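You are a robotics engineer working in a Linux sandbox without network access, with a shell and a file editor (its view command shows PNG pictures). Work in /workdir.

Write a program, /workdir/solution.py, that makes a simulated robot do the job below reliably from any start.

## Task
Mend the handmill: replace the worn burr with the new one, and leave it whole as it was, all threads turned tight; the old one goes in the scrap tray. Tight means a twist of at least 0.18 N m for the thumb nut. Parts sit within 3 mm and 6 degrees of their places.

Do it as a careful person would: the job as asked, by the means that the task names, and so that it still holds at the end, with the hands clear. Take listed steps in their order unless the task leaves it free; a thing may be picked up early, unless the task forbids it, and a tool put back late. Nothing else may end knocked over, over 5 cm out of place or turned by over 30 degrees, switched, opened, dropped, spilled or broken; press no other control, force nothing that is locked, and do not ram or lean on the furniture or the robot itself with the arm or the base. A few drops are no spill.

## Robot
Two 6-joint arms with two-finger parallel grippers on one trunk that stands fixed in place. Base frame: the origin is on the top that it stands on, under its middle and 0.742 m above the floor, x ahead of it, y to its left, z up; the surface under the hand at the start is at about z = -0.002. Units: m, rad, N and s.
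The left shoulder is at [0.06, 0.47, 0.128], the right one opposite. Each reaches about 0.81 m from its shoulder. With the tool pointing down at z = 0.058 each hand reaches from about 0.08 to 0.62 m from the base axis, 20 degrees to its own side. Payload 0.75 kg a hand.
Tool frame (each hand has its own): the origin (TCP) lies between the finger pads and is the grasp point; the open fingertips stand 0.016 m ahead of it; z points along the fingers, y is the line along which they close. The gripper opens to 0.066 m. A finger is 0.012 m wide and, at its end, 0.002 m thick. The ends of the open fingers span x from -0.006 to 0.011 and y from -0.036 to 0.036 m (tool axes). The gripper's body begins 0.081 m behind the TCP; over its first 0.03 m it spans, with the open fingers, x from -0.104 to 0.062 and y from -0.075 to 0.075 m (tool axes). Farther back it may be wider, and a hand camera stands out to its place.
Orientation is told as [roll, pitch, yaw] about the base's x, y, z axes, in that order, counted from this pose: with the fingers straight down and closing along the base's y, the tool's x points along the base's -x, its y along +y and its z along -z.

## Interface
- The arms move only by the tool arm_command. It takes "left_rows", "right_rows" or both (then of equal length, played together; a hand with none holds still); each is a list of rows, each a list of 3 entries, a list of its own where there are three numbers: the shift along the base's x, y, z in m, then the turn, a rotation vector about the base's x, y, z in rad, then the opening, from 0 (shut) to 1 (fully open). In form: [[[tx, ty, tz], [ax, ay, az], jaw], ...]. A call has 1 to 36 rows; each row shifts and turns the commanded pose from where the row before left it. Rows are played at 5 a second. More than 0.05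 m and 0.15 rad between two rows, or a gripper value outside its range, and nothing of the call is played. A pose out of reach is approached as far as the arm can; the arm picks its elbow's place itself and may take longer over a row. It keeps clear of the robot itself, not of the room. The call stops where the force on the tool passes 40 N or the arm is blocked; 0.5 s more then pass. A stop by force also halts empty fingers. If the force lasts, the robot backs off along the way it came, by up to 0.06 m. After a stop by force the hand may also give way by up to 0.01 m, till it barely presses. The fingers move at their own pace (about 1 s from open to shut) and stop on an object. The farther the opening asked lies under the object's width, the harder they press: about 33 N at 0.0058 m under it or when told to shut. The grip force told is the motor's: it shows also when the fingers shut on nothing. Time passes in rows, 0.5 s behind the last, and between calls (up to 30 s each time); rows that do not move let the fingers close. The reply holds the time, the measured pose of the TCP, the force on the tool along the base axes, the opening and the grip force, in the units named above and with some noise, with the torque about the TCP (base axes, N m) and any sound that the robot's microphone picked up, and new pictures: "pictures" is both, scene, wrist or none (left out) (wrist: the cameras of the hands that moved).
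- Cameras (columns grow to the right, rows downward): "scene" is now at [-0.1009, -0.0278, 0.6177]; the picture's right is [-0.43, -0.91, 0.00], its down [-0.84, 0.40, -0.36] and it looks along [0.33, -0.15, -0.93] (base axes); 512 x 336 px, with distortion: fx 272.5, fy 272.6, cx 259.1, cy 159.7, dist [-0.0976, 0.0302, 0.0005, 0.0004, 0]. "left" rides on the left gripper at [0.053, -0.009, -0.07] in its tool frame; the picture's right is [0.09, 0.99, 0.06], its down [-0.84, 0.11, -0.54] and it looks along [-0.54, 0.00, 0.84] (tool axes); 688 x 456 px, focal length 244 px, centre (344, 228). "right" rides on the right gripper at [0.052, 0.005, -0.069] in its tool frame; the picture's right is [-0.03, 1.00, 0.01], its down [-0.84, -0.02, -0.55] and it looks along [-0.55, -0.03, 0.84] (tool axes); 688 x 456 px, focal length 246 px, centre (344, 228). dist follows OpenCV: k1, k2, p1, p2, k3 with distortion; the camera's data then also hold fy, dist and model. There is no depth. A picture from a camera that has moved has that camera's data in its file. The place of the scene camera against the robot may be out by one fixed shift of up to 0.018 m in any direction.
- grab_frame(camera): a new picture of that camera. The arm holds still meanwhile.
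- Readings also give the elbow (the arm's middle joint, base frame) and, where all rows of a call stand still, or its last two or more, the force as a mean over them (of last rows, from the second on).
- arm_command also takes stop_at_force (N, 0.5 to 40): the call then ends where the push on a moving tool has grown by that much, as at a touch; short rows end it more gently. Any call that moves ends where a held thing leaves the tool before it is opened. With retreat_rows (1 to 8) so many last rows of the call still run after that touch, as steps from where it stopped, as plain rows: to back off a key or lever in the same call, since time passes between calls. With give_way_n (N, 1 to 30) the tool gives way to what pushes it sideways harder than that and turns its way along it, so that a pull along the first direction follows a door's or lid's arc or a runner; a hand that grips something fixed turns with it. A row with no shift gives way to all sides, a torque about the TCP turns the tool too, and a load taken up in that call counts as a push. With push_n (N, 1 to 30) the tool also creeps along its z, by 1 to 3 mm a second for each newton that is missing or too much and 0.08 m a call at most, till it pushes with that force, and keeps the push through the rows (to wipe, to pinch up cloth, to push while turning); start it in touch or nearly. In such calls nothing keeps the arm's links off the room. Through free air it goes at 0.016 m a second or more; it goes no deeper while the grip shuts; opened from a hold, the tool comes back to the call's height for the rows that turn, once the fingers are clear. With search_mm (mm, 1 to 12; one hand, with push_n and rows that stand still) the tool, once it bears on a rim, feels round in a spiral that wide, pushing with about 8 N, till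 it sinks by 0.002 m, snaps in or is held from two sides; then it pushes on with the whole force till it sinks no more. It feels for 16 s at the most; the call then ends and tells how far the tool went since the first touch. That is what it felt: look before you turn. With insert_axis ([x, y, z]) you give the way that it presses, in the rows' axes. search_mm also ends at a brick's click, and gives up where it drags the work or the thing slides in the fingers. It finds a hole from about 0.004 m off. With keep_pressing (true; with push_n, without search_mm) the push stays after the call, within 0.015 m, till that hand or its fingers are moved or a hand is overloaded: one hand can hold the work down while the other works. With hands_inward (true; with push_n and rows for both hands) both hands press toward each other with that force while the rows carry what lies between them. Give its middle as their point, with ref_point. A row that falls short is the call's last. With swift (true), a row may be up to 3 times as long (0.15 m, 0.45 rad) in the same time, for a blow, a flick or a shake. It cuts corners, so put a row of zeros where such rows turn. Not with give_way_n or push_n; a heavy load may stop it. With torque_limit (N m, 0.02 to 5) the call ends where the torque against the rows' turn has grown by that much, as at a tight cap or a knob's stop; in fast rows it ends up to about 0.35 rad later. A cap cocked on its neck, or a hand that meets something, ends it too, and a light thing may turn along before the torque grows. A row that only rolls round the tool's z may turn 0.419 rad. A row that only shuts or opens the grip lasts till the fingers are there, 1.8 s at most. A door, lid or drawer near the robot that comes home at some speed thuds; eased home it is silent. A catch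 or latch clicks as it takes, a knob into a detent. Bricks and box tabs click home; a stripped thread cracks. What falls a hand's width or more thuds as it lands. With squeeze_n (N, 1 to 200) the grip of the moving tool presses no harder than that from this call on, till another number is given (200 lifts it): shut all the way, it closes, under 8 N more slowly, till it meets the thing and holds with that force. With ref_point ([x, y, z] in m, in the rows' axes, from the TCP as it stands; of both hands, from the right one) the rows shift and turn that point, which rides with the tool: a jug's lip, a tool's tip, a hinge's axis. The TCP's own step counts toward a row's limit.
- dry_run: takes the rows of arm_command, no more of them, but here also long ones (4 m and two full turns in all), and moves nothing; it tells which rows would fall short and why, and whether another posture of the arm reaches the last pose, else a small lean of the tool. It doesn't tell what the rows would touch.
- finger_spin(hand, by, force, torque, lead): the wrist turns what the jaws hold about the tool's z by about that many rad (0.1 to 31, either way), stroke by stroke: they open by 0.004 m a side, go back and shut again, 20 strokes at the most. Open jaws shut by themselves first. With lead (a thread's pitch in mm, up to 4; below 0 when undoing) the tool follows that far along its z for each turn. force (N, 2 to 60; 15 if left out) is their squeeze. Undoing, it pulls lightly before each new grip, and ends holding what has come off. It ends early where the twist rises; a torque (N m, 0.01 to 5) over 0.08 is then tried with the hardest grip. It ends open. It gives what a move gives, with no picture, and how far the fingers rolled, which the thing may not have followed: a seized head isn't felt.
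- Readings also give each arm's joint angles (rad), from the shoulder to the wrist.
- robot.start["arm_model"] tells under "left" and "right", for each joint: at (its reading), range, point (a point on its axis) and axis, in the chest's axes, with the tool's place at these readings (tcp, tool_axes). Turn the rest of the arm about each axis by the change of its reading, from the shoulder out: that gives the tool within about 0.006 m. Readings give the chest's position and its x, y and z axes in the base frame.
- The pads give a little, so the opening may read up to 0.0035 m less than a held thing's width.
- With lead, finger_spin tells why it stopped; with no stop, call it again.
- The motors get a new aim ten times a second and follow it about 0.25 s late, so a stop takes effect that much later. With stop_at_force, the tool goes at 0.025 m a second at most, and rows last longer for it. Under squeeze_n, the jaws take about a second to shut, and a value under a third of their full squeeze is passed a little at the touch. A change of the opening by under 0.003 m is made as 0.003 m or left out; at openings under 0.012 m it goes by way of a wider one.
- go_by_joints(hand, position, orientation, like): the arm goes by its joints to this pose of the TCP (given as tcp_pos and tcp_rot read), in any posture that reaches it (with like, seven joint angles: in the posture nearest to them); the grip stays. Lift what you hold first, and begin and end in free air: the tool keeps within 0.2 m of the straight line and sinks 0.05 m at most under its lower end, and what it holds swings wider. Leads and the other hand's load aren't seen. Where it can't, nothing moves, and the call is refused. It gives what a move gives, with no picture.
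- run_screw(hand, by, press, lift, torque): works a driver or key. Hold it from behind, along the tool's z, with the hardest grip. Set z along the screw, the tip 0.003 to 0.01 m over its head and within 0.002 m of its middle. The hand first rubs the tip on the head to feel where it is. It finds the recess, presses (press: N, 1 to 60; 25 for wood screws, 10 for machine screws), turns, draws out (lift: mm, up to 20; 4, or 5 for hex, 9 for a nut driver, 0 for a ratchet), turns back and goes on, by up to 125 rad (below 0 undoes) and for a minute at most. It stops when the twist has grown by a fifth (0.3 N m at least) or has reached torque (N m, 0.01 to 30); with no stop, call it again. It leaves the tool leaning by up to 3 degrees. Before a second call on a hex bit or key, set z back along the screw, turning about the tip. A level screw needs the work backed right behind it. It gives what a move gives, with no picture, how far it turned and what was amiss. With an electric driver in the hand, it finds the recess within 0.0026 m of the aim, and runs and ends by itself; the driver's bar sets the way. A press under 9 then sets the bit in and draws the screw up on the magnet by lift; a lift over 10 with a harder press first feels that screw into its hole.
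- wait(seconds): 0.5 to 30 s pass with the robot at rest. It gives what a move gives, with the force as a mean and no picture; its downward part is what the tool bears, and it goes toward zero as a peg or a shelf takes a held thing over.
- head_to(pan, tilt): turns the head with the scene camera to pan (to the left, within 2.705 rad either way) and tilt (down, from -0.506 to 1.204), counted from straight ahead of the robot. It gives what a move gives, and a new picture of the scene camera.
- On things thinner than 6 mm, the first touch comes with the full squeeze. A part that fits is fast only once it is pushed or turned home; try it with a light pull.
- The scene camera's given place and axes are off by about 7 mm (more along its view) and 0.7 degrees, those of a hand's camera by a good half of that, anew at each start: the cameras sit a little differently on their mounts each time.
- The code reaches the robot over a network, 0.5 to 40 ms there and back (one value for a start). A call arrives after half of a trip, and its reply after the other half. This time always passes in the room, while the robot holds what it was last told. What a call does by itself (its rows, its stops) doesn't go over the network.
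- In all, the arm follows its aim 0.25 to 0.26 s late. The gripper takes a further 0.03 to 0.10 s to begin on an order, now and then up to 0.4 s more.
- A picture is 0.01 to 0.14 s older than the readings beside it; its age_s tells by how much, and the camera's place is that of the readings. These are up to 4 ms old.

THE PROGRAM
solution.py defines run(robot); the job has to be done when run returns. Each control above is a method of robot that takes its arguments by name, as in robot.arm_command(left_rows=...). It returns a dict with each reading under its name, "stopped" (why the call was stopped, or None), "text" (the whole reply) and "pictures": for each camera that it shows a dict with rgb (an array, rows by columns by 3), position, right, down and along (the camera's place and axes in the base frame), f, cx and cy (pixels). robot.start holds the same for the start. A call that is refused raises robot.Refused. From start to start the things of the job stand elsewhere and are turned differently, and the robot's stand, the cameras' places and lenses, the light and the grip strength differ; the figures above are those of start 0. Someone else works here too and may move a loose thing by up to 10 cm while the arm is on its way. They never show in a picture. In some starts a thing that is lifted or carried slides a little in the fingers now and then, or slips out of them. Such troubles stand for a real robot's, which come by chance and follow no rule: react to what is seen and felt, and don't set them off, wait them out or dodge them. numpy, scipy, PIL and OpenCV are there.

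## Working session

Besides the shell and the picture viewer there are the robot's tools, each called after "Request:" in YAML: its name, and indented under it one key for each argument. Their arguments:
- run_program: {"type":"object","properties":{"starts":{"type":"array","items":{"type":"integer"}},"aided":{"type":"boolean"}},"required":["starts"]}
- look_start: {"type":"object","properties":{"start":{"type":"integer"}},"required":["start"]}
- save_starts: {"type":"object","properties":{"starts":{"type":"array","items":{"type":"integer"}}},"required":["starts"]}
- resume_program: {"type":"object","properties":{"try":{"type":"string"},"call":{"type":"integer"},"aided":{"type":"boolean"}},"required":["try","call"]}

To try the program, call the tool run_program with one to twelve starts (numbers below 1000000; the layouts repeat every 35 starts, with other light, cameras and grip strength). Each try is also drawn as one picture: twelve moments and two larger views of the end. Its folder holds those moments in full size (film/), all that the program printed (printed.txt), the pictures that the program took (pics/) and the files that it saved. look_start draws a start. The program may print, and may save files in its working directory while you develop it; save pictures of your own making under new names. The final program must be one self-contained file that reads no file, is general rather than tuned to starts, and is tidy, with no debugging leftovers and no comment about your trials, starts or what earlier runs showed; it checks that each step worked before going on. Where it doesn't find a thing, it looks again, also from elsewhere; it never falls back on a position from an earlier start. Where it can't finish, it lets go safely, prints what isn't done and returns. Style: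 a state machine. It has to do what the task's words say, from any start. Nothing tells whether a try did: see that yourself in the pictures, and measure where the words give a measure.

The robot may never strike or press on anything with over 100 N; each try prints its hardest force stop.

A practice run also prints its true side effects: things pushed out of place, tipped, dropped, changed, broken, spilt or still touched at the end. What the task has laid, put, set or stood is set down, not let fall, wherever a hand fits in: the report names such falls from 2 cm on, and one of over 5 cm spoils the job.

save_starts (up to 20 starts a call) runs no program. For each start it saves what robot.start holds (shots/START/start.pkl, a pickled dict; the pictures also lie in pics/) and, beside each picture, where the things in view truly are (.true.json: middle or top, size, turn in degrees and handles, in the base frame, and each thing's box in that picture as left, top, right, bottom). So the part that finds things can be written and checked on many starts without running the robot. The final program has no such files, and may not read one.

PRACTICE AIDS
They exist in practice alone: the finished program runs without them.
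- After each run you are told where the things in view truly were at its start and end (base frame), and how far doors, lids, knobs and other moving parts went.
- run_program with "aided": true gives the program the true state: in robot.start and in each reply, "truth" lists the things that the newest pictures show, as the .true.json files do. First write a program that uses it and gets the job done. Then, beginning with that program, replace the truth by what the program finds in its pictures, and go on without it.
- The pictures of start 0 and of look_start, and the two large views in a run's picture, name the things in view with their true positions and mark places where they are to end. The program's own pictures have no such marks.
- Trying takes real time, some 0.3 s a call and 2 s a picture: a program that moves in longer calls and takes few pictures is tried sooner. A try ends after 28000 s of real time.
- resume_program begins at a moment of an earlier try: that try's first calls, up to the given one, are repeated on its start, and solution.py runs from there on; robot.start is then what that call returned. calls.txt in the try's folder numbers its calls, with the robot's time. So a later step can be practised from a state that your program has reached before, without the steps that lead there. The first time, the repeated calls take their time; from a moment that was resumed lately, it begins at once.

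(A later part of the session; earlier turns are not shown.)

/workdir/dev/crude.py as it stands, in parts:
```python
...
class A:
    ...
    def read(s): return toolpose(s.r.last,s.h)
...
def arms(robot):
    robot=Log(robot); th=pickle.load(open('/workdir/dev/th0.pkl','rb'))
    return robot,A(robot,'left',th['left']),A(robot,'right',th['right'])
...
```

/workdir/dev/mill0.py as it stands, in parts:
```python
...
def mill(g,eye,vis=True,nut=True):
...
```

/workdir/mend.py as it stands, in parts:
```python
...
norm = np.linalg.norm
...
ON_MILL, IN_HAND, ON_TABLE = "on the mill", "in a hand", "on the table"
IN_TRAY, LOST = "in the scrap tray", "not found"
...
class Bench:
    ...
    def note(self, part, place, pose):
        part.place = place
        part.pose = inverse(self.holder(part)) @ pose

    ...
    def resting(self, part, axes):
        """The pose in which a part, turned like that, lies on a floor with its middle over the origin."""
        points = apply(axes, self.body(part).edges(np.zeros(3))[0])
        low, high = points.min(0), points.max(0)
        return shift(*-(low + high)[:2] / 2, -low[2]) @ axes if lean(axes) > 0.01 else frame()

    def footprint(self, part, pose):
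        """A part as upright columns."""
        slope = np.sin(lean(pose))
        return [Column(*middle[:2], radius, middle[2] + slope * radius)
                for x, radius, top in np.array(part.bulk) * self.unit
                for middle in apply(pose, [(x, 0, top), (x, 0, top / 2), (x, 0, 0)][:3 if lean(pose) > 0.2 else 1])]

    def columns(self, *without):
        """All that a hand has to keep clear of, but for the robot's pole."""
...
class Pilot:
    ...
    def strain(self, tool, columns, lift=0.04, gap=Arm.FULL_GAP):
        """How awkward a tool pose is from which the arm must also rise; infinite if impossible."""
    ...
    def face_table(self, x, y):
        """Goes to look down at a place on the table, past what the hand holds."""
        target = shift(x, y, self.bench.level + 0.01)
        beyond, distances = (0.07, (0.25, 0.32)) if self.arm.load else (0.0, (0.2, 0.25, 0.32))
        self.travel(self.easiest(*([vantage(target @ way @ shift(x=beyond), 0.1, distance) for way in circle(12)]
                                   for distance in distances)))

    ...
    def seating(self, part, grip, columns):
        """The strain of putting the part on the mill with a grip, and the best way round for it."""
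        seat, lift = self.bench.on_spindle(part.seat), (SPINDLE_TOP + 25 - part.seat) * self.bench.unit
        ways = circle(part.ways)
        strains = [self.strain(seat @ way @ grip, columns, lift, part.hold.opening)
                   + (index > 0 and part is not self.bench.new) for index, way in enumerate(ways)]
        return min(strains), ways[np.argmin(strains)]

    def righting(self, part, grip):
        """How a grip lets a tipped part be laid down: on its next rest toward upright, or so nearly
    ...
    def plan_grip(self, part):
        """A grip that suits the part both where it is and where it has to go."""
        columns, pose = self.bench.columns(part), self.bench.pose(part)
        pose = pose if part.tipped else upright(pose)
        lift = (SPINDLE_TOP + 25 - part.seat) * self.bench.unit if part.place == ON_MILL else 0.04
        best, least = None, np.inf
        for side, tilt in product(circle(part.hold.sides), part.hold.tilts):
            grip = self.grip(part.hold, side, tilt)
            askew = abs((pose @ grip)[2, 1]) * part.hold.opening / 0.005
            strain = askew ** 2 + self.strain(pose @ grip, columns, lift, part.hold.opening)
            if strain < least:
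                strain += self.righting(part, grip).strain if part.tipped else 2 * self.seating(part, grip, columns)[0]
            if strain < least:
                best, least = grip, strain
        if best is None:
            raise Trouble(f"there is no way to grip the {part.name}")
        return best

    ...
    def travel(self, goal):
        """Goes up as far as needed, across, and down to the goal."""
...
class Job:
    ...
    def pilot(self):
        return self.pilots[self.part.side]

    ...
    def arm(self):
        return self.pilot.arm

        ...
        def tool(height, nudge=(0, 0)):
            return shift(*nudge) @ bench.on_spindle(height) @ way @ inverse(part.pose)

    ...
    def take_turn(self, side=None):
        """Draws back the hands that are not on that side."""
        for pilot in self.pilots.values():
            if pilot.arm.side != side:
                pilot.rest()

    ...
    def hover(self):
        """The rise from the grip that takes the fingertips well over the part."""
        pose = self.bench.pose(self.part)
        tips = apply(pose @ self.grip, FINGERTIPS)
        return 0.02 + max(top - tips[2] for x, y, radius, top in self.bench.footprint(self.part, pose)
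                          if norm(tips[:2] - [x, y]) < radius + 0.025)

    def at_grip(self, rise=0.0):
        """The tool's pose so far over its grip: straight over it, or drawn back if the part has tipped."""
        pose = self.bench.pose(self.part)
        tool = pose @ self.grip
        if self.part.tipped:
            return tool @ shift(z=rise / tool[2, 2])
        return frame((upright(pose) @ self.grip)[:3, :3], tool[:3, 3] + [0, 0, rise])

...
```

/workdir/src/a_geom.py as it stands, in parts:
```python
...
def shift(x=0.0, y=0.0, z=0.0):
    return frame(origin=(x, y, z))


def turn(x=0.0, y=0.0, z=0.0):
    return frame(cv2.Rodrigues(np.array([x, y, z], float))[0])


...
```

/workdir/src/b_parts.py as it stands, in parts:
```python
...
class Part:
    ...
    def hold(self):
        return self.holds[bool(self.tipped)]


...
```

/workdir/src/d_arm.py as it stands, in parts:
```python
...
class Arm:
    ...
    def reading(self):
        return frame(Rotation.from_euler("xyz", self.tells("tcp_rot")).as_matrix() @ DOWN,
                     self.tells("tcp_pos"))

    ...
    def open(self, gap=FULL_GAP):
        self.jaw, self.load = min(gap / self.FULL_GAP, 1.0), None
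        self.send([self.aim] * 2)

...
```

```bash
cd /workdir && cat dev/t_right.py dev/wrap.py dev/sol_dev.py; cat solution.py; cat build.sh ed.py
```

```text
"""kinematic dry run of the planner on all layouts"""
import sys,pickle,time,os; sys.path.insert(0,'/workdir/dev'); sys.path.insert(0,'/workdir')
from mend import *; from dims import D; from crop import tile
np.set_printoptions(precision=2,suppress=True,linewidth=190)
class Fake:
    class Refused(Exception): pass
    def __init__(s,st): s.start=st; s.r=dict(st); s.ch={h:Chain(st,h) for h in('left','right')}; s.rows=0
    def head_to(s,**k): return s.r
    def arm_command(s,**k):
        for h in s.ch:
            for d,w,j in k.get(h+'_rows',[]):
                assert norm(d)<.05 and norm(w)<.15,(d,w); s.rows+=1
                T=moved(frame(Rotation.from_euler('xyz',s.r[h+'_tcp_rot']).as_matrix()@DOWN,s.r[h+'_tcp_pos']),np.r_[w,d]); q=np.array(s.r[h+'_joint angles']); q[Chain.JOINTS]=s.ch[h].solve(T,q[Chain.JOINTS])
                s.r.update({h+'_tcp_pos':T[:3,3],h+'_tcp_rot':Rotation.from_matrix(T[:3,:3]@DOWN).as_euler('xyz'),h+'_joint angles':q,h+'_finger_gap':max(j*.066,.02),'stopped':None,'text':''})
        return s.r
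M=pickle.load(open('/tmp/m.pkl','rb')); ims=[]
for s in eval(sys.argv[1]):
    st=pickle.load(open(f'/workdir/shots/{s}/start.pkl','rb')); job=Job(Fake(st)); b=job.bench; T=D[s]; z=T['leaflet']['foot_top_z'][0]; t=time.time()
    b.calibration.start_at(shift(*T['brass hopper']['centre'][:2],z)@turn(z=np.radians(T['brass hopper']['yaw']))); b.calibration.unit=(T['brass hopper']['foot_top_z'][1]-z)/153.7
    v=b.scene(); b.map_table(v,M[s]); b.note(b.new,ON_TABLE,shift(*T['new burr']['centre'][:2],z)@turn(z=np.radians(T['new burr']['yaw']))); o=[]; what='survey'
    rng=np.random.default_rng(s); job.goal=ON_TABLE
    for part in b.parts[:5]:
      home=part.side
      for rest in list(part.rests[1:])+[np.pi]*(part is b.worn):
        while True:
            P=shift(*b.calibration.mill[:3,3])@turn(z=rng.uniform(0,6.3))@shift(x=rng.uniform(.1,.25))@turn(z=rng.uniform(0,6.3))@b.resting(part,turn(x=rest))
            c=b.columns(part)
            if P[0,3]>0 and all((np.hypot(c[:,0]-f.x,c[:,1]-f.y)-c[:,2]).min()>f.radius for f in b.footprint(part,P)): break
        part.tipped=abs(rest); b.note(part,ON_TABLE,P); job.part=part; o.append(f'| {part.name[:3]}{rest:.1f} {P[:2,3]}')
        part.side=min(job.pilots,key=lambda h:norm(job.pilots[h].chain.points[0,:2]-P[:2,3])-.1*(h==home)); job.take_turn(part.side); pilot=job.pilot; arm=pilot.arm
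        try:
            for k in range(5):
                job.grip=pilot.plan_grip(part); arm.open(part.hold.opening); pilot.travel(job.at_grip(job.hover())); arm.settle(job.at_grip()); l0=np.pi-lean(arm.pose()); job.hold(); arm.glide(shift(z=.04)@arm.pose())
                v.blockers=b.solids(); P=pilot.plan_parking(part,TableMap(v,z)); pilot.travel(shift(z=.03)@P@inverse(part.pose)); arm.settle(P@inverse(part.pose))
                o.append(f'{l0:.1f}/{np.pi-lean(arm.pose()):.1f}>{lean(P):.1f}'); b.note(part,ON_TABLE,P); arm.open(part.hold.opening); arm.glide(shift(z=job.hover())@arm.pose())
                part.tipped=min(part.rests,key=lambda r:abs(r-lean(P)))
                if not part.tipped: break
                ax=np.cross(P[:3,2],[0,0,1]); b.note(part,ON_TABLE,shift(*b.middle(part)[:2],z)@b.resting(part,turn(*ax/norm(ax)*(lean(P)-part.tipped))@frame(P[:3,:3])))
        except Trouble as e: o.append(f'FAIL {e}'); arm.load=None
        part.tipped=0; b.note(part,LOST,P)
    print(s,*o,f't{time.time()-t:.0f}',flush=True)
"""dev wrapper: logs calls, prints traces, saves checkpoints"""
import sys; sys.path.insert(0,'/workdir/dev'); sys.path.insert(0,'/workdir')
import mend, pickle, time, os, shutil, copy
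from mend import *
from base import Log, truth, extra
np.set_printoptions(precision=1,suppress=True,linewidth=190)
TN={'thumb nut':'thumb','crank':'crank','hopper':'brass','runner':'runner','worn burr':'worn','new burr':'new'}
class G: drops=None; way=0; n=0; pic=None; f=None; job=None; views=None; first=None
def say(*a): print(G.n,*a,file=G.f,flush=True)
def sp(p): return f"{p[:3,3]*1e3} r{np.degrees(Rotation.from_matrix(p[:3,:3]).as_euler('xyz'))}"
def patch(cls,name):
    def deco(fn):
        old=getattr(cls,name); setattr(cls,name,lambda s,*a,**k: fn(old,s,*a,**k))
    return deco
@patch(Link,'call')
def _(old,s,name,**k):
    G.n+=1; drop=None
    if name=='arm_command' and G.job and G.drops and G.job.goal:
        arm=G.job.arm; key=arm.side+'_rows'; tag=(G.job.part.name,G.job.goal==ON_MILL)
        if not arm.load: G.way=0
        elif tag in G.drops and key in k:
            for row in k[key]:
                G.way+=norm(row[0])
                if G.way>G.drops[tag]: row[2]=min(1.,(arm.gap()+.008)/.066); drop=key
            if drop: say('   DROP',tag,G.drops.pop(tag)); print('(test drop)',tag)
    r=old(s,name,**k)
    if drop: G.n+=1; r=old(s,name,**{drop:[[[0,0,0],[0,0,0],0.]]*2})
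    if r.get('pictures'): G.pic=r
    x=[l for l in extra(r) if 'stops so far' not in l] if name=='arm_command' else 0
    if x: say('   !',x)
    return r
def keep(view,body,fit,tag):
    if G.views and fit.pose is not None: pickle.dump((G.n,tag,fit.quality,view.project(apply(fit.pose,view.outline(body,fit.pose)[0]))),G.views); G.views.flush()
@patch(View,'fit')
def _(old,s,body,*a,**k):
    G.fit=old(s,body,*a,**k); G.body=body; return G.fit
def anchor(b):
    t=G.first; return b.calibration.mill[:3,3]-[*t['centre'][:2],t['foot_top_z'][0]-69.5*b.unit] if t else None
@patch(Bench,'sight_mill')
def _(old,s,arm,view,near):
    p=inverse(s.calibration.mill)@arm.pose(); vp=view.pose; ok=old(s,arm,view,near); q=inverse(s.calibration.mill)@arm.pose()
    v2=copy.copy(view); v2.pose=vp; keep(v2,G.body,G.fit,'mill')
    raw=inverse(G.fit.pose)@vp@inverse(arm.camera) if G.fit.pose is not None else p
    say(f'   mill {arm.side[0]} q{G.fit.quality:.2f} raw',offset(raw,p)*1e3,'took',offset(q,p)*1e3,f'unit {s.unit*1e3:.3f} yaw {np.degrees(heading(s.calibration.mill)):.1f}',s.calibration.mill[:3,3]*1e3); return ok
@patch(Bench,'measure')
def _(old,s,part,view,*a,**k):
    p=s.pose(part); ok=old(s,part,view,*a,**k); q=s.pose(part); keep(view,G.body,G.fit,part.name); t=truth(G.pic,TN[part.name]); e=''
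    if t and G.first: e=f"ERR {(apply(q,np.array([40*(part.name=='crank'),0,part.bulk[-1][2]/2])*s.unit)-anchor(s)-t['centre'])*1e3} yaw {np.degrees(wrap(heading(q)-np.radians(t['yaw']),6.283/part.ways)):.0f} tilt {np.degrees(lean(q)):.0f}/{t['tilt']}"
    say(f'   {part.name} {part.place} q{G.fit.quality:.2f} d',offset(q,p)*1e3,sp(part.pose),e); return ok
@patch(Bench,'candidates')
def _(old,s,part,view,*a):
    r=old(s,part,view,*a); say('   cand',part.name,[(round(float(f.quality),2),f.pose[:3,3]*1e3,round(np.degrees(lean(f.pose)))) for f in r[:2]],(t:=truth(G.pic,TN[part.name])) and (t['centre'],t['tilt']))
    for f in r[:1]: keep(view,s.body(part),f,'cand')
    return r
@patch(TableMap,'tray')
def _(old,s,*a):
    r=old(s,*a); say('   tray',r is not None and sp(r)); return r
@patch(Bench,'shows_teeth')
def _(old,s,*a): r=old(s,*a); say('   teeth',r,getattr(s,'dbg',0)); return r
@patch(Pilot,'face_table')
def _(old,s,x,y): say('   face',s.arm.side,round(x,3),round(y,3)); old(s,x,y)
@patch(Arm,'shut')
def _(old,s): old(s); say('   shut',s.gap(),s.tells('grasp_force'))
@patch(Arm,'settle')
def _(old,s,goal,*a,**k):
    n=G.n; old(s,goal,*a,**k); say('   settle',G.n-n,offset(s.pose(),goal)*1e3)
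@patch(Arm,'glide')
def _(old,s,goal,*a,**k):
    old(s,goal,*a,**k)
    if k.get('learn') is False: say('   push',offset(s.pose(),goal)*1e3,'F',s.tells('ft_force'),f'h {G.job.height():.1f}')
@patch(Arm,'screw')
def _(old,s,*a,**k):
    r=old(s,*a,**k); say(f'   screw {r} q6 {s.joints()[5]:.3f} twist {s.twist():.2f} gap {s.gap()}',(inverse(s.pose())@G.job.bench.on_spindle(183))[:3,3]*1e3,s.tells('ft_force')); return r
STATES='survey choose seek approach take unscrew lift park scrap mount align start_thread screw_down tighten release check inspect recover give_up finish'.split()
def state(name):
    old=getattr(Job,name)
    def new(s):
        say(name.upper(),s.part.name,f'clock {s.bench.link.readings["clock"]} cpu {time.process_time():.0f} wall {time.time()-G.t0:.0f}')
        link=s.bench.link; r,rd=link.robot,link.readings; link.robot=None; link.readings={k:v for k,v in rd.items() if k!='pictures'}
        pickle.dump((G.n,name,s,G.first),G.ck); G.ck.flush(); link.robot,link.readings=r,rd
        return old(s)
    setattr(Job,name,new)
for n in STATES:
    if hasattr(Job,n): state(n)
def checkpoints(run):
    import glob; f=open(sorted(glob.glob('/workdir/runs/'+run.rstrip('/')+'*'))[0]+'/ck.pkl','rb')
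    while True:
        try: yield pickle.load(f)
        except EOFError: return
def go(robot,resume=None,log=True,drops=None,most=6):
    G.drops=drops
    G.f=open('trace.txt','w'); G.ck=open('ck.pkl','wb'); G.views=open('views.pkl','wb'); G.t0=time.time()
    if log: robot=Log(robot)
    if resume:
        n,name,job,G.first=[c for c in checkpoints(resume[0]) if c[0]==resume[1]][-1]; G.job=job
        job.bench.link.robot=robot; job.bench.link.readings={**job.bench.link.readings,**robot.start}; first=getattr(job,resume[2] if len(resume)>2 else name)
        for p,q in zip(job.bench.parts,make_parts()):
            for k,v in vars(q).items():
                if k not in('landmark','place','pose','side','tipped'): setattr(p,k,v)
        keepsurvey=Job.survey
        def once(s): Job.survey=keepsurvey; return first
        Job.survey=once
    else:
        G.first=truth(robot.start,'brass'); G.job=job=Job(robot)
    job.run(); say('END',f'cpu {time.process_time():.0f} wall {time.time()-G.t0:.0f}')
import sys; sys.path.insert(0,'/workdir/dev')
import wrap
def run(robot): wrap.go(robot)
import sys; sys.path.insert(0,'/workdir/dev')
import wrap
def run(robot): wrap.go(robot)
cd /workdir; cat src/*.py > mend.py
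def sub(f,a,b):
    p='/workdir/src/'+[x for x in __import__('os').listdir('/workdir/src') if x.startswith(f)][0] if '/' not in f else '/workdir/'+f
    s=open(p).read(); assert s.count(a)==1,(s.count(a),a); open(p,'w').write(s.replace(a,b))
def between(f,a,z,b):
    p='/workdir/src/'+[x for x in __import__('os').listdir('/workdir/src') if x.startswith(f)][0] if '/' not in f else '/workdir/'+f
    s=open(p).read(); assert s.count(a)==1,(s.count(a),a); i=s.index(a); j=s.index(z,i+1); open(p,'w').write(s[:i]+b+s[j:])
```

```bash
cd /workdir && python3 - <<'EOF'
import sys; sys.path.insert(0,'/workdir'); from ed import *
sub('f',"return tool @ shift(z=rise / tool[2, 2])","return tool @ shift(z=-rise)")
sub('e',"""            if strain < least:
                strain += self.righting(part, grip).strain if part.tipped else 2 * self.seating(part, grip, columns)[0]
""","""            if strain < least and part.tipped:
                strain += self.righting(part, grip).strain + self.strain(pose @ grip @ shift(z=-0.05), columns, 0.08,
                                                                         part.hold.opening) / 2
            elif strain < least:
                strain += 2 * self.seating(part, grip, columns)[0]
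""")
EOF
sh build.sh; export OMP_NUM_THREADS=1 OPENBLAS_NUM_THREADS=1; ls /tmp/m.pkl; (timeout 500 python3 dev/t_right.py '[0,1,2,3]' > /tmp/r1.txt 2>&1 &) ; timeout 500 python3 dev/t_right.py '[4,5,6,7]' > /tmp/r2.txt 2>&1; sleep 20; cat /tmp/r1.txt /tmp/r2.txt | tr '|' '\n' | grep -c . ; cat /tmp/r1.txt /tmp/r2.txt
```

```text
/tmp/m.pkl
49
Traceback (most recent call last):
  File "/workdir/dev/t_right.py", line 30, in <module>
    part.side=min(job.pilots,key=lambda h:norm(job.pilots[h].chain.points[0,:2]-P[:2,3])-.1*(h==home)); job.take_turn(part.side); pilot=job.pilot; arm=pilot.arm
                                                                                                        ~~~~~~~~~~~~~^^^^^^^^^^^
  File "/workdir/mend.py", line 1705, in take_turn
    pilot.rest()
    ~~~~~~~~~~^^
  File "/workdir/mend.py", line 1370, in rest
    self.travel(goal)
    ~~~~~~~~~~~^^^^^^
  File "/workdir/mend.py", line 1357, in travel
    raise Trouble(f"the {arm.side} arm finds no clear way")
mend.Trouble: the left arm finds no clear way
4 | thu1.6 [ 0.32 -0.08] 0.5/0.8>0.3 | thu3.1 [ 0.19 -0.15] 0.7/0.8>1.6 0.7/0.9>0.0 | cra1.4 [0.22 0.18] 0.3/0.9>0.1 | cra-1.4 [ 0.31 -0.14] 0.5/0.9>0.0 | hop1.4 [0.19 0.21] 0.6/0.9>0.0 | run1.8 [0.22 0.09] 0.7/0.9>0.3 | wor1.6 [0.21 0.09] 0.0/0.0>1.6 0.7/0.8>0.1 | wor3.1 [0.01 0.17] 0.7/0.9>1.6 0.7/0.8>0.1 t96
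5 | thu1.6 [ 0.27 -0.16] 0.6/0.9>0.1 | thu3.1 [0.18 0.15] 0.7/0.8>1.6 0.7/0.8>0.1 | cra1.4 [ 0.3  -0.13] FAIL there is no way to grip the crank | cra-1.4 [0.2  0.25] 0.5/0.9>0.0 | hop1.4 [ 0.41 -0.06] FAIL there is no way to grip the hopper | run1.8 [0.2  0.23] 0.0/0.1>1.8 0.8/0.9>0.2 | wor1.6 [ 0.29 -0.08] 0.7/0.8>0.1 | wor3.1 [0.01 0.19] 0.7/0.9>1.6 0.7/0.8>0.1 t94
6 | thu1.6 [ 0.07 -0.06] 0.5/0.2>1.6 0.6/0.8>0.2 | thu3.1 [0.38 0.1 ] 0.7/0.8>1.6 0.7/0.7>1.6 0.6/0.9>0.1 | cra1.4 [ 0.27 -0.07] 0.2/0.9>0.3 | cra-1.4 [ 0.31 -0.02] 0.2/0.9>0.3 | hop1.4 [ 0.31 -0.07] FAIL there is no way to grip the hopper | run1.8 [0.02 0.31] 0.8/0.9>0.1 | wor1.6 [0.36 0.08] 0.0/0.0>1.6 0.9/0.7>0.0 | wor3.1 [ 0.11 -0.14] 0.7/0.9>1.6 0.7/0.8>0.1 t70
7 | thu1.6 [ 0.03 -0.13] 0.1/0.1>1.6 0.7/0.9>0.0 | thu3.1 [0.22 0.18] 0.7/0.9>1.6 0.9/0.8>0.0 | cra1.4 [0.43 0.09] 0.4/0.9>0.0 | cra-1.4 [0.17 0.24] 0.2/0.9>0.3 | hop1.4 [ 0.06 -0.11] 0.5/0.9>0.0 | run1.8 [0.37 0.04] FAIL there is no way to grip the runner | wor1.6 [ 0.37 -0.06] 0.0/0.0>1.6 0.7/0.8>0.1 | wor3.1 [0.27 0.23] 0.7/0.9>1.6 0.7/0.8>0.1 t104
```

```bash
cd /workdir && python3 - <<'EOF'
s=open('dev/t_right.py').read()
i=s.index("    rng=np.random.default_rng(s)")
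open('dev/t_grip.py','w').write(s[:i]+'''    rng=np.random.default_rng(s); job.goal=ON_TABLE; job.take_turn(); keep=dict(b.link.robot.r)
    for part in b.parts[:5]:
      home=part.side
      for rest in (list(part.rests)+[np.pi]*(part is b.worn))*int(sys.argv[2]):
        while True:
            P=shift(*b.calibration.mill[:3,3])@turn(z=rng.uniform(0,6.3))@shift(x=rng.uniform(.1,.22))@turn(z=rng.uniform(0,6.3))@b.resting(part,turn(x=rest))
            c=b.columns(part); gap=min((np.hypot(c[:,0]-f.x,c[:,1]-f.y)-c[:,2]).min()-f.radius for f in b.footprint(part,P))
            if P[0,3]>0 and gap>0: break
        part.tipped=abs(rest); b.note(part,ON_TABLE,P); job.part=part; res=[]
        for side in sorted(job.pilots,key=lambda h:norm(job.pilots[h].chain.points[0,:2]-P[:2,3])-.1*(h==home)):
            part.side=side; pilot=job.pilot; arm=pilot.arm; b.link.robot.r.update(keep)
            for a in b.arms.values(): a.aim=a.reading()
            try:
                w='face'; pilot.face_table(*P[:2,3]); w='plan'; job.grip=pilot.plan_grip(part); arm.open(part.hold.opening); w='go'; pilot.travel(job.at_grip(job.hover())); w='rest'; pilot.rest(); res.append('ok'); break
            except Trouble as e: res.append(w)
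        b.link.robot.r.update(keep)
        print(s,part.name[:3],f'{rest:.1f}',*res,(P-b.calibration.mill)[:2,3],P[:2,3],f'gap {gap:.3f} z',P[:2,2],flush=True)
      part.tipped=0; b.note(part,LOST,P)
''')
EOF
export OMP_NUM_THREADS=1 OPENBLAS_NUM_THREADS=1; (timeout 400 python3 dev/t_grip.py 'range(0,16)' 2 > /tmp/r1.txt 2>&1 &) ; time timeout 400 python3 dev/t_grip.py 'range(16,35)' 2 > /tmp/r2.txt 2>&1; cat /tmp/r1.txt /tmp/r2.txt | sed 's/\[.*//' | cut -d' ' -f2- | sort | uniq -c
```

```text
     58 cra -1.4 ok 
      3 cra -1.4 plan face 
      3 cra -1.4 plan ok 
      6 cra -1.4 plan plan 
     51 cra 0.0 ok 
      7 cra 0.0 plan face 
      2 cra 0.0 plan ok 
     10 cra 0.0 plan plan 
     57 cra 1.4 ok 
      4 cra 1.4 plan face 
      5 cra 1.4 plan ok 
      4 cra 1.4 plan plan 
      1 hop 0.0 face ok 
     69 hop 0.0 ok 
     57 hop 1.4 ok 
      5 hop 1.4 plan face 
      8 hop 1.4 plan ok 
      2 run 0.0 go ok 
     68 run 0.0 ok 
     66 run 1.8 ok 
      1 run 1.8 plan ok 
      3 run 1.8 plan plan 
     41 thu 0.0 ok 
      9 thu 0.0 plan face 
      1 thu 0.0 plan ok 
     16 thu 0.0 plan plan 
      3 thu 0.0 plan rest 
     63 thu 1.6 ok 
      2 thu 1.6 plan face 
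      5 thu 1.6 plan ok 
      1 thu 3.1 face ok 
     54 thu 3.1 ok 
      2 thu 3.1 plan face 
     13 thu 3.1 plan ok 
     66 wor 0.0 ok 
      1 wor 0.0 plan face 
      2 wor 0.0 plan plan 
      1 wor 0.0 rest ok 
     68 wor 1.6 ok 
      1 wor 1.6 plan face 
      1 wor 1.6 plan plan 
     66 wor 3.1 ok 
      2 wor 3.1 plan face 
      1 wor 3.1 plan ok 
      1 wor 3.1 plan plan 
real	5m53.073s
user	5m49.416s
sys	0m0.723s
```

```bash
cd /workdir && cat /tmp/r1.txt /tmp/r2.txt | grep -v ' ok ' | sort -k2,3 | cut -c1-110; cat /tmp/r1.txt /tmp/r2.txt | grep -E 'go|rest'
```

```text
16 cra -1.4 plan face [0.15 0.13] [0.33 0.21] gap 0.007 z [0.98 0.02]
19 cra -1.4 plan plan [ 0.15 -0.  ] [0.27 0.08] gap 0.005 z [-0.72  0.65]
24 cra -1.4 plan face [0.01 0.17] [0.17 0.22] gap 0.006 z [-0.16  0.96]
28 cra -1.4 plan face [-0.1   0.11] [0.03 0.18] gap 0.007 z [ 0.65 -0.73]
30 cra -1.4 plan plan [ 0.14 -0.09] [ 0.33 -0.07] gap 0.012 z [-0.98 -0.01]
32 cra -1.4 plan plan [ 0.18 -0.05] [0.33 0.03] gap 0.022 z [-0.95 -0.24]
34 cra -1.4 plan plan [ 0.17 -0.09] [ 0.34 -0.04] gap 0.011 z [-0.96 -0.16]
5 cra -1.4 plan plan [-0.14  0.08] [0.06 0.13] gap 0.007 z [0.97 0.08]
8 cra -1.4 plan plan [-0.09  0.1 ] [0.07 0.11] gap 0.010 z [-0.15 -0.96]
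0 cra 0.0 plan plan [-0.11 -0.1 ] [ 0.1  -0.07] gap 0.032 z [0. 0.]
1 cra 0.0 plan face [0.12 0.16] [0.27 0.16] gap 0.019 z [0. 0.]
10 cra 0.0 plan plan [-0.14 -0.02] [0.06 0.08] gap 0.008 z [0. 0.]
15 cra 0.0 plan face [-0.01  0.18] [0.15 0.25] gap 0.015 z [0. 0.]
17 cra 0.0 plan plan [-0.12 -0.16] [ 0.03 -0.09] gap 0.017 z [0. 0.]
19 cra 0.0 plan face [0.17 0.05] [0.29 0.13] gap 0.036 z [0. 0.]
21 cra 0.0 plan plan [-0.02  0.1 ] [0.15 0.15] gap 0.017 z [0. 0.]
23 cra 0.0 plan plan [-0.09 -0.14] [ 0.06 -0.07] gap 0.001 z [0. 0.]
25 cra 0.0 plan face [0.06 0.12] [0.21 0.17] gap 0.012 z [0. 0.]
3 cra 0.0 plan plan [ 0.02 -0.1 ] [ 0.19 -0.05] gap 0.007 z [0. 0.]
30 cra 0.0 plan plan [-0.09 -0.06] [ 0.11 -0.04] gap 0.003 z [0. 0.]
31 cra 0.0 plan face [0.15 0.04] [0.32 0.12] gap 0.017 z [0. 0.]
31 cra 0.0 plan plan [-0.11 -0.19] [ 0.06 -0.11] gap 0.003 z [0. 0.]
4 cra 0.0 plan plan [ 0.14 -0.03] [ 0.29 -0.07] gap 0.029 z [0. 0.]
4 cra 0.0 plan plan [0.06 0.11] [0.21 0.08] gap 0.019 z [0. 0.]
7 cra 0.0 plan face [0.09 0.15] [0.29 0.19] gap 0.001 z [0. 0.]
9 cra 0.0 plan face [0.15 0.15] [0.34 0.22] gap 0.028 z [0. 0.]
10 cra 1.4 plan face [0.03 0.12] [0.22 0.22] gap 0.007 z [ 0.17 -0.96]
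22 cra 1.4 plan plan [-0.09 -0.05] [0.1  0.01] gap 0.002 z [-0.93  0.29]
24 cra 1.4 plan plan [-0.   -0.13] [ 0.15 -0.09] gap 0.014 z [-0.25  0.94]
25 cra 1.4 plan face [-0.03  0.23] [0.13 0.28] gap 0.025 z [-0.25 -0.94]
27 cra 1.4 plan face [0.12 0.06] [0.31 0.12] gap 0.022 z [-0.42 -0.88]
3 cra 1.4 plan plan [-0.08 -0.12] [ 0.09 -0.06] gap 0.003 z [-0.57  0.79]
31 cra 1.4 plan face [0.11 0.19] [0.29 0.26] gap 0.010 z [-0.84 -0.49]
7 cra 1.4 plan plan [0.2  0.02] [0.4  0.06] gap 0.025 z [-0.02  0.98]
0 hop 1.4 plan face [-0.19  0.12] [0.01 0.16] gap 0.003 z [ 0.72 -0.68]
10 hop 1.4 plan face [-0.01  0.12] [0.18 0.22] gap 0.001 z [0.69 0.71]
29 hop 1.4 plan face [-0.05  0.18] [0.12 0.24] gap 0.023 z [ 0.92 -0.35]
33 hop 1.4 plan face [0.15 0.06] [0.3  0.12] gap 0.020 z [ 0.23 -0.96]
7 hop 1.4 plan face [ 0.12 -0.16] [ 0.32 -0.12] gap 0.033 z [0.26 0.95]
29 run 1.8 plan plan [-0.07 -0.13] [ 0.1  -0.08] gap 0.002 z [-0.36  0.9 ]
3 run 1.8 plan plan [-0.12  0.05] [0.05 0.1 ] gap 0.004 z [ 0.18 -0.95]
7 run 1.8 plan plan [0.2  0.01] [0.4  0.05] gap 0.004 z [-0.04  0.97]
15 thu 0.0 plan face [-0.07 -0.19] [ 0.1  -0.11] gap 0.003 z [0. 0.]
16 thu 0.0 plan face [0.1  0.15] [0.29 0.23] gap 0.038 z [0. 0.]
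17 thu 0.0 plan face [0.16 0.04] [0.32 0.11] gap 0.019 z [0. 0.]
17 thu 0.0 plan plan [ 0.07 -0.1 ] [ 0.22 -0.02] gap 0.009 z [0. 0.]
18 thu 0.0 plan plan [ 0.17 -0.11] [ 0.34 -0.06] gap 0.054 z [0. 0.]
19 thu 0.0 plan face [-0.13 -0.17] [ 0.   -0.09] gap 0.013 z [0. 0.]
20 thu 0.0 plan plan [ 0.07 -0.18] [ 0.21 -0.11] gap 0.071 z [0. 0.]
21 thu 0.0 plan face [0.15 0.09] [0.31 0.14] gap 0.016 z [0. 0.]
22 thu 0.0 plan plan [-0.14  0.02] [0.06 0.07] gap 0.020 z [0. 0.]
23 thu 0.0 plan plan [-0.15  0.03] [0.01 0.09] gap 0.019 z [0. 0.]
23 thu 0.0 plan rest [-0.06 -0.17] [ 0.09 -0.1 ] gap 0.029 z [0. 0.]
24 thu 0.0 plan face [0.18 0.06] [0.33 0.1 ] gap 0.013 z [0. 0.]
26 thu 0.0 plan face [-0.04 -0.19] [ 0.11 -0.13] gap 0.034 z [0. 0.]
27 thu 0.0 plan rest [-0.04 -0.13] [ 0.15 -0.07] gap 0.029 z [0. 0.]
28 thu 0.0 plan plan [0.1  0.02] [0.23 0.09] gap 0.013 z [0. 0.]
3 thu 0.0 plan plan [-0.1  -0.06] [ 0.08 -0.  ] gap 0.004 z [0. 0.]
30 thu 0.0 plan plan [-0.11 -0.07] [ 0.09 -0.05] gap 0.023 z [0. 0.]
31 thu 0.0 plan plan [-0.03 -0.12] [ 0.14 -0.04] gap 0.023 z [0. 0.]
32 thu 0.0 plan face [0.09 0.14] [0.23 0.22] gap 0.034 z [0. 0.]
33 thu 0.0 plan plan [ 0.03 -0.19] [ 0.18 -0.13] gap 0.024 z [0. 0.]
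34 thu 0.0 plan plan [ 0.01 -0.12] [ 0.18 -0.07] gap 0.006 z [0. 0.]
34 thu 0.0 plan rest [-0.09 -0.13] [ 0.08 -0.08] gap 0.038 z [0. 0.]
5 thu 0.0 plan face [ 0.07 -0.18] [ 0.27 -0.14] gap 0.084 z [0. 0.]
5 thu 0.0 plan plan [0.18 0.  ] [0.38 0.05] gap 0.020 z [0. 0.]
6 thu 0.0 plan plan [-0.06 -0.12] [ 0.08 -0.04] gap 0.014 z [0. 0.]
7 thu 0.0 plan plan [-0.13  0.03] [0.07 0.07] gap 0.013 z [0. 0.]
8 thu 0.0 plan plan [-0.12  0.06] [0.04 0.07] gap 0.010 z [0. 0.]
9 thu 0.0 plan plan [0.2  0.01] [0.39 0.07] gap 0.019 z [0. 0.]
0 thu 1.6 plan face [0.2  0.03] [0.4  0.06] gap 0.011 z [-0.42 -0.91]
6 thu 1.6 plan face [0.09 0.08] [0.23 0.16] gap 0.004 z [-0.69  0.72]
13 thu 3.1 plan face [0.13 0.08] [0.28 0.14] gap 0.043 z [-0. -0.]
18 thu 3.1 plan face [0.1 0.1] [0.27 0.15] gap 0.023 z [-0. -0.]
0 wor 0.0 plan plan [-0.12 -0.05] [ 0.08 -0.02] gap 0.002 z [0. 0.]
19 wor 0.0 plan face [0.1  0.08] [0.22 0.16] gap 0.003 z [0. 0.]
34 wor 0.0 plan plan [-0.11  0.01] [0.06 0.06] gap 0.002 z [0. 0.]
14 wor 1.6 plan plan [-0.1  -0.05] [ 0.1  -0.02] gap 0.001 z [-0.16  0.99]
9 wor 1.6 plan face [0.12 0.05] [0.31 0.11] gap 0.026 z [0.99 0.14]
10 wor 3.1 plan face [0.11 0.02] [0.3  0.11] gap 0.010 z [-0.  0.]
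14 wor 3.1 plan plan [-0.11  0.  ] [0.09 0.03] gap 0.007 z [ 0. -0.]
18 wor 3.1 plan face [0.13 0.07] [0.3  0.13] gap 0.006 z [ 0. -0.]
15 run 0.0 go ok [ 0.15 -0.1 ] [ 0.31 -0.03] gap 0.053 z [0. 0.]
23 thu 0.0 plan rest [-0.06 -0.17] [ 0.09 -0.1 ] gap 0.029 z [0. 0.]
23 wor 0.0 rest ok [0.1  0.02] [0.26 0.09] gap 0.005 z [0. 0.]
27 thu 0.0 plan rest [-0.04 -0.13] [ 0.15 -0.07] gap 0.029 z [0. 0.]
32 run 0.0 go ok [ 0.11 -0.02] [0.25 0.05] gap 0.004 z [0. 0.]
34 thu 0.0 plan rest [-0.09 -0.13] [ 0.08 -0.08] gap 0.038 z [0. 0.]
```

Request:
run_program:
  starts: [8,14,15,20,25,26]
  aided: true

```text
start 8: the program ran to its end; ended at 937 s after 533 calls; force stops 0; side effects: none; picture: runs/031_start8/film.png
truly, at the start (base frame, m): new burr middle [0.268, -0.23, 0.0], turned 1.0 degrees; runner with its shaft middle [0.159, 0.011, 0.129], turned -86.0 degrees; brass hopper middle [0.159, 0.011, 0.109], turned -86.0 degrees; crank middle [0.161, -0.03, 0.184], turned -86.0 degrees; thumb nut middle [0.159, 0.011, 0.181], turned -86.0 degrees; scrap tray top [0.098, -0.28, -0.002], turned -19.0 degrees; leaflet middle [0.362, 0.355, 0.133], turned -72.0 degrees; scrap tray middle [0.098, -0.28, 0.005], turned -19.0 degrees; sealed herb jar middle [0.516, -0.177, 0.067], turned -77.0 degrees; sealed herb jar middle [0.563, -0.332, 0.067], turned -81.0 degrees; sealed herb jar middle [0.566, -0.471, 0.067], turned -100.0 degrees
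truly, at the end (base frame, m): runner with its shaft middle [0.158, 0.011, 0.129], turned -85.0 degrees; brass hopper middle [0.159, 0.009, 0.109], turned -87.0 degrees; crank middle [0.161, -0.03, 0.183], turned -86.0 degrees; thumb nut middle [0.159, 0.011, 0.181], turned 57.0 degrees; worn burr middle [0.103, -0.279, 0.004], turned 31.0 degrees; scrap tray top [0.098, -0.28, -0.002], turned -19.0 degrees; leaflet middle [0.362, 0.355, 0.133], turned -72.0 degrees; scrap tray middle [0.098, -0.28, 0.005], turned -19.0 degrees
The thumb nut took a twist of 0.32 N m.
The handmill is mended.

start 14: the program ran to its end; ended at 971 s after 538 calls; force stops 0; side effects: none; picture: runs/031_start14/film.png
truly, at the start (base frame, m): new burr middle [0.084, -0.1, 0.001], turned 2.0 degrees; runner with its shaft middle [0.196, 0.029, 0.124], turned -90.0 degrees; brass hopper middle [0.196, 0.029, 0.105], turned -90.0 degrees; crank middle [0.196, -0.011, 0.176], turned -90.0 degrees; thumb nut middle [0.196, 0.029, 0.175], turned 11.0 degrees; scrap tray top [0.297, -0.369, -0.001], turned 142.0 degrees; leaflet middle [0.449, 0.345, 0.131], turned -76.0 degrees; sealed herb jar middle [0.529, -0.237, 0.065], turned -150.0 degrees; scrap tray middle [0.297, -0.369, 0.005], turned 142.0 degrees; sealed herb jar middle [0.578, -0.339, 0.065], turned -85.0 degrees; sealed herb jar middle [0.552, -0.454, 0.065], turned -57.0 degrees
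truly, at the end (base frame, m): runner with its shaft middle [0.196, 0.03, 0.124], turned -89.0 degrees; brass hopper middle [0.196, 0.029, 0.105], turned -92.0 degrees; crank middle [0.197, -0.01, 0.176], turned -90.0 degrees; thumb nut middle [0.196, 0.029, 0.175], turned -118.0 degrees; worn burr middle [0.295, -0.369, 0.005], turned 107.0 degrees; scrap tray top [0.297, -0.369, -0.001], turned 142.0 degrees; leaflet middle [0.449, 0.345, 0.131], turned -76.0 degrees; scrap tray middle [0.297, -0.369, 0.005], turned 142.0 degrees; sealed herb jar middle [0.529, -0.237, 0.065], turned -150.0 degrees; sealed herb jar middle [0.552, -0.454, 0.065], turned -57.0 degrees
Trouble: the thumb nut slipped out of the fingers.
Trouble: the new burr is not where it was.
The thumb nut took a twist of 0.37 N m.
The handmill is mended.

start 15: the program ran to its end; ended at 320 s after 139 calls; force stops 0; side effects: none; picture: runs/031_start15/film.png
truly, at the start (base frame, m): new burr middle [0.32, -0.256, 0.004], turned -125.0 degrees; runner with its shaft middle [0.163, 0.074, 0.134], turned -84.0 degrees; brass hopper middle [0.163, 0.074, 0.113], turned -84.0 degrees; crank middle [0.167, 0.033, 0.189], turned -84.0 degrees; thumb nut middle [0.163, 0.074, 0.186], turned -84.0 degrees; scrap tray top [0.168, -0.076, 0.001], turned -99.0 degrees; scrap tray middle [0.168, -0.076, 0.008], turned -99.0 degrees; sealed herb jar middle [0.526, -0.131, 0.07], turned -148.0 degrees; leaflet middle [0.397, 0.386, 0.138], turned -95.0 degrees; sealed herb jar middle [0.556, -0.26, 0.07], turned -48.0 degrees
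truly, at the end (base frame, m): new burr middle [0.32, -0.256, 0.004], turned -125.0 degrees; runner with its shaft middle [0.163, 0.075, 0.134], turned -139.0 degrees; brass hopper middle [0.163, 0.074, 0.113], turned -84.0 degrees; crank middle [0.132, 0.047, 0.187], turned -138.0 degrees; thumb nut middle [0.179, 0.208, 0.005], turned -163.0 degrees; scrap tray top [0.168, -0.076, 0.001], turned -99.0 degrees; leaflet middle [0.397, 0.386, 0.138], turned -95.0 degrees; sealed herb jar middle [0.556, -0.26, 0.07], turned -48.0 degrees; sealed herb jar middle [0.578, -0.4, 0.07], turned -111.0 degrees
Trouble: the thumb nut slipped out of the fingers.
Trouble: the left arm cannot reach there.
Trouble: the left arm cannot reach there.
Trouble: the left arm cannot reach there.
Trouble: the left arm cannot reach there.
Trouble: the left arm cannot reach there.
Trouble: the left arm cannot reach there.
Not done: putting the thumb nut on the table; it is on the mill.
Not done: putting the crank on the table; it is on the mill.
Not done: putting the hopper on the table; it is on the mill.
Not done: putting the runner on the table; it is on the mill.
Not done: putting the worn burr in the scrap tray; it is on the mill.
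Not done: putting the new burr on the mill; it is on the table.
Not done: putting the runner on the mill; it is on the mill.
Not done: putting the hopper on the mill; it is on the mill.
Not done: putting the crank on the mill; it is on the mill.
Not done: putting the thumb nut on the mill; it is on the mill.

start 20: the program ran to its end; ended at 915 s after 501 calls; force stops 0; side effects: none; picture: runs/031_start20/film.png
truly, at the start (base frame, m): new burr middle [0.002, -0.337, 0.006], turned 106.0 degrees; runner with its shaft middle [0.136, 0.077, 0.134], turned -84.0 degrees; brass hopper middle [0.136, 0.077, 0.114], turned -84.0 degrees; crank middle [0.14, 0.036, 0.189], turned -84.0 degrees; thumb nut middle [0.136, 0.077, 0.187], turned -84.0 degrees; scrap tray top [0.243, -0.244, 0.003], turned -74.0 degrees; leaflet middle [0.365, 0.438, 0.131], turned -84.0 degrees; scrap tray middle [0.243, -0.244, 0.01], turned -74.0 degrees; sealed herb jar middle [0.55, -0.254, 0.071], turned -79.0 degrees; sealed herb jar middle [0.506, -0.127, 0.071], turned -46.0 degrees; sealed herb jar middle [0.565, -0.405, 0.071], turned -79.0 degrees
truly, at the end (base frame, m): runner with its shaft middle [0.136, 0.077, 0.134], turned -85.0 degrees; brass hopper middle [0.136, 0.076, 0.114], turned -85.0 degrees; crank middle [0.139, 0.036, 0.189], turned -86.0 degrees; thumb nut middle [0.136, 0.077, 0.187], turned -180.0 degrees; worn burr middle [0.246, -0.243, 0.01], turned 0.0 degrees; scrap tray top [0.243, -0.244, 0.003], turned -74.0 degrees; leaflet middle [0.365, 0.438, 0.131], turned -84.0 degrees; scrap tray middle [0.243, -0.244, 0.01], turned -74.0 degrees
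Trouble: the right arm was held up: out of reach.
Trouble: the right arm was held up: out of reach.
The thumb nut took a twist of 0.32 N m.
The handmill is mended.

start 25: the program ran to its end; ended at 948 s after 534 calls; force stops 0; side effects: none; picture: runs/031_start25/film.png
truly, at the start (base frame, m): new burr middle [0.118, -0.17, 0.0], turned 84.0 degrees; runner with its shaft middle [0.154, 0.054, 0.122], turned -95.0 degrees; brass hopper middle [0.154, 0.054, 0.103], turned -95.0 degrees; crank middle [0.151, 0.014, 0.173], turned -95.0 degrees; thumb nut middle [0.154, 0.054, 0.173], turned 56.0 degrees; scrap tray top [0.21, -0.353, -0.002], turned 76.0 degrees; leaflet middle [0.374, 0.325, 0.121], turned -110.0 degrees; sealed herb jar middle [0.471, -0.189, 0.063], turned -135.0 degrees; sealed herb jar middle [0.501, -0.347, 0.063], turned -90.0 degrees; scrap tray middle [0.21, -0.353, 0.004], turned 76.0 degrees; sealed herb jar middle [0.461, -0.455, 0.063], turned -90.0 degrees
truly, at the end (base frame, m): runner with its shaft middle [0.154, 0.053, 0.122], turned -94.0 degrees; brass hopper middle [0.154, 0.053, 0.103], turned -106.0 degrees; crank middle [0.151, 0.015, 0.174], turned -95.0 degrees; thumb nut middle [0.154, 0.054, 0.172], turned -143.0 degrees; worn burr middle [0.208, -0.356, 0.004], turned -44.0 degrees; scrap tray top [0.21, -0.353, -0.002], turned 76.0 degrees; leaflet middle [0.374, 0.325, 0.121], turned -110.0 degrees; scrap tray middle [0.21, -0.353, 0.004], turned 76.0 degrees; sealed herb jar middle [0.461, -0.455, 0.063], turned -90.0 degrees; sealed herb jar middle [0.501, -0.347, 0.063], turned -90.0 degrees; sealed herb jar middle [0.471, -0.189, 0.063], turned -135.0 degrees
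The thumb nut took a twist of 0.33 N m.
The handmill is mended.

start 26: the program ran to its end; ended at 891 s after 480 calls; force stops 0; side effects: none; picture: runs/031_start26/film.png
truly, at the start (base frame, m): new burr middle [0.153, -0.072, 0.006], turned 84.0 degrees; runner with its shaft middle [0.157, 0.058, 0.128], turned -92.0 degrees; brass hopper middle [0.157, 0.058, 0.109], turned -92.0 degrees; crank middle [0.156, 0.017, 0.177], turned -92.0 degrees; thumb nut middle [0.157, 0.058, 0.18], turned -149.0 degrees; scrap tray top [0.215, -0.344, 0.004], turned -119.0 degrees; sealed herb jar middle [0.54, -0.163, 0.072], turned -63.0 degrees; sealed herb jar middle [0.522, -0.283, 0.072], turned -83.0 degrees; scrap tray middle [0.215, -0.344, 0.01], turned -119.0 degrees; leaflet middle [0.407, 0.367, 0.136], turned -77.0 degrees; sealed herb jar middle [0.494, -0.41, 0.072], turned -66.0 degrees
truly, at the end (base frame, m): runner with its shaft middle [0.157, 0.058, 0.128], turned -94.0 degrees; brass hopper middle [0.157, 0.057, 0.109], turned -92.0 degrees; crank middle [0.154, 0.02, 0.18], turned -95.0 degrees; thumb nut middle [0.157, 0.058, 0.178], turned 47.0 degrees; worn burr middle [0.214, -0.345, 0.01], turned -15.0 degrees; scrap tray top [0.215, -0.344, 0.004], turned -119.0 degrees; leaflet middle [0.407, 0.367, 0.136], turned -77.0 degrees; scrap tray middle [0.215, -0.344, 0.01], turned -119.0 degrees; sealed herb jar middle [0.494, -0.41, 0.072], turned -66.0 degrees; sealed herb jar middle [0.522, -0.283, 0.072], turned -83.0 degrees
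The thumb nut took a twist of 0.32 N m.
The handmill is mended.
```

```bash
cd /workdir && cat r.sh t.sh; grep -n "RECOVER" runs/031_start1[45]/trace.txt runs/031_start20/trace.txt
```

```text
#!/bin/sh
# r.sh run lines max : trace before each RECOVER
./t.sh $1 0 9999 | sed -E 's/ d \[[^]]*\]//' | grep -B$2 -m${3:-9} RECOVER
#!/bin/sh
# t.sh run from to : compact trace
awk -v a=$2 -v b=$3 '$1>=a && $1<=b' $(ls -d runs/$1* | head -1)/trace.txt | sed -E 's/ +/ /g; s/\[ /[/g; s/ \]/]/g; s/ took \[[^]]*\]//; s/ cpu.*//; s/ yaw -?[0-9.]+ \[.*//; s/(on the mill|in a hand|on the table|in the scrap tray) //' | cut -c1-150
runs/031_start14/trace.txt:68:102 RECOVER thumb nut clock 251.3 cpu 48 wall 281
runs/031_start14/trace.txt:218:279 RECOVER new burr clock 536.6 cpu 77 wall 529
runs/031_start15/trace.txt:73:116 RECOVER thumb nut clock 278.4 cpu 50 wall 341
runs/031_start15/trace.txt:77:121 RECOVER thumb nut clock 287.3 cpu 52 wall 348
runs/031_start15/trace.txt:80:124 RECOVER thumb nut clock 292.6 cpu 53 wall 353
runs/031_start15/trace.txt:83:127 RECOVER thumb nut clock 297.9 cpu 55 wall 357
runs/031_start15/trace.txt:86:130 RECOVER thumb nut clock 303.1 cpu 57 wall 361
runs/031_start15/trace.txt:89:133 RECOVER thumb nut clock 308.4 cpu 58 wall 366
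runs/031_start20/trace.txt:198:247 RECOVER new burr clock 491.8 cpu 75 wall 533
runs/031_start20/trace.txt:202:253 RECOVER new burr clock 499.5 cpu 75 wall 537
```

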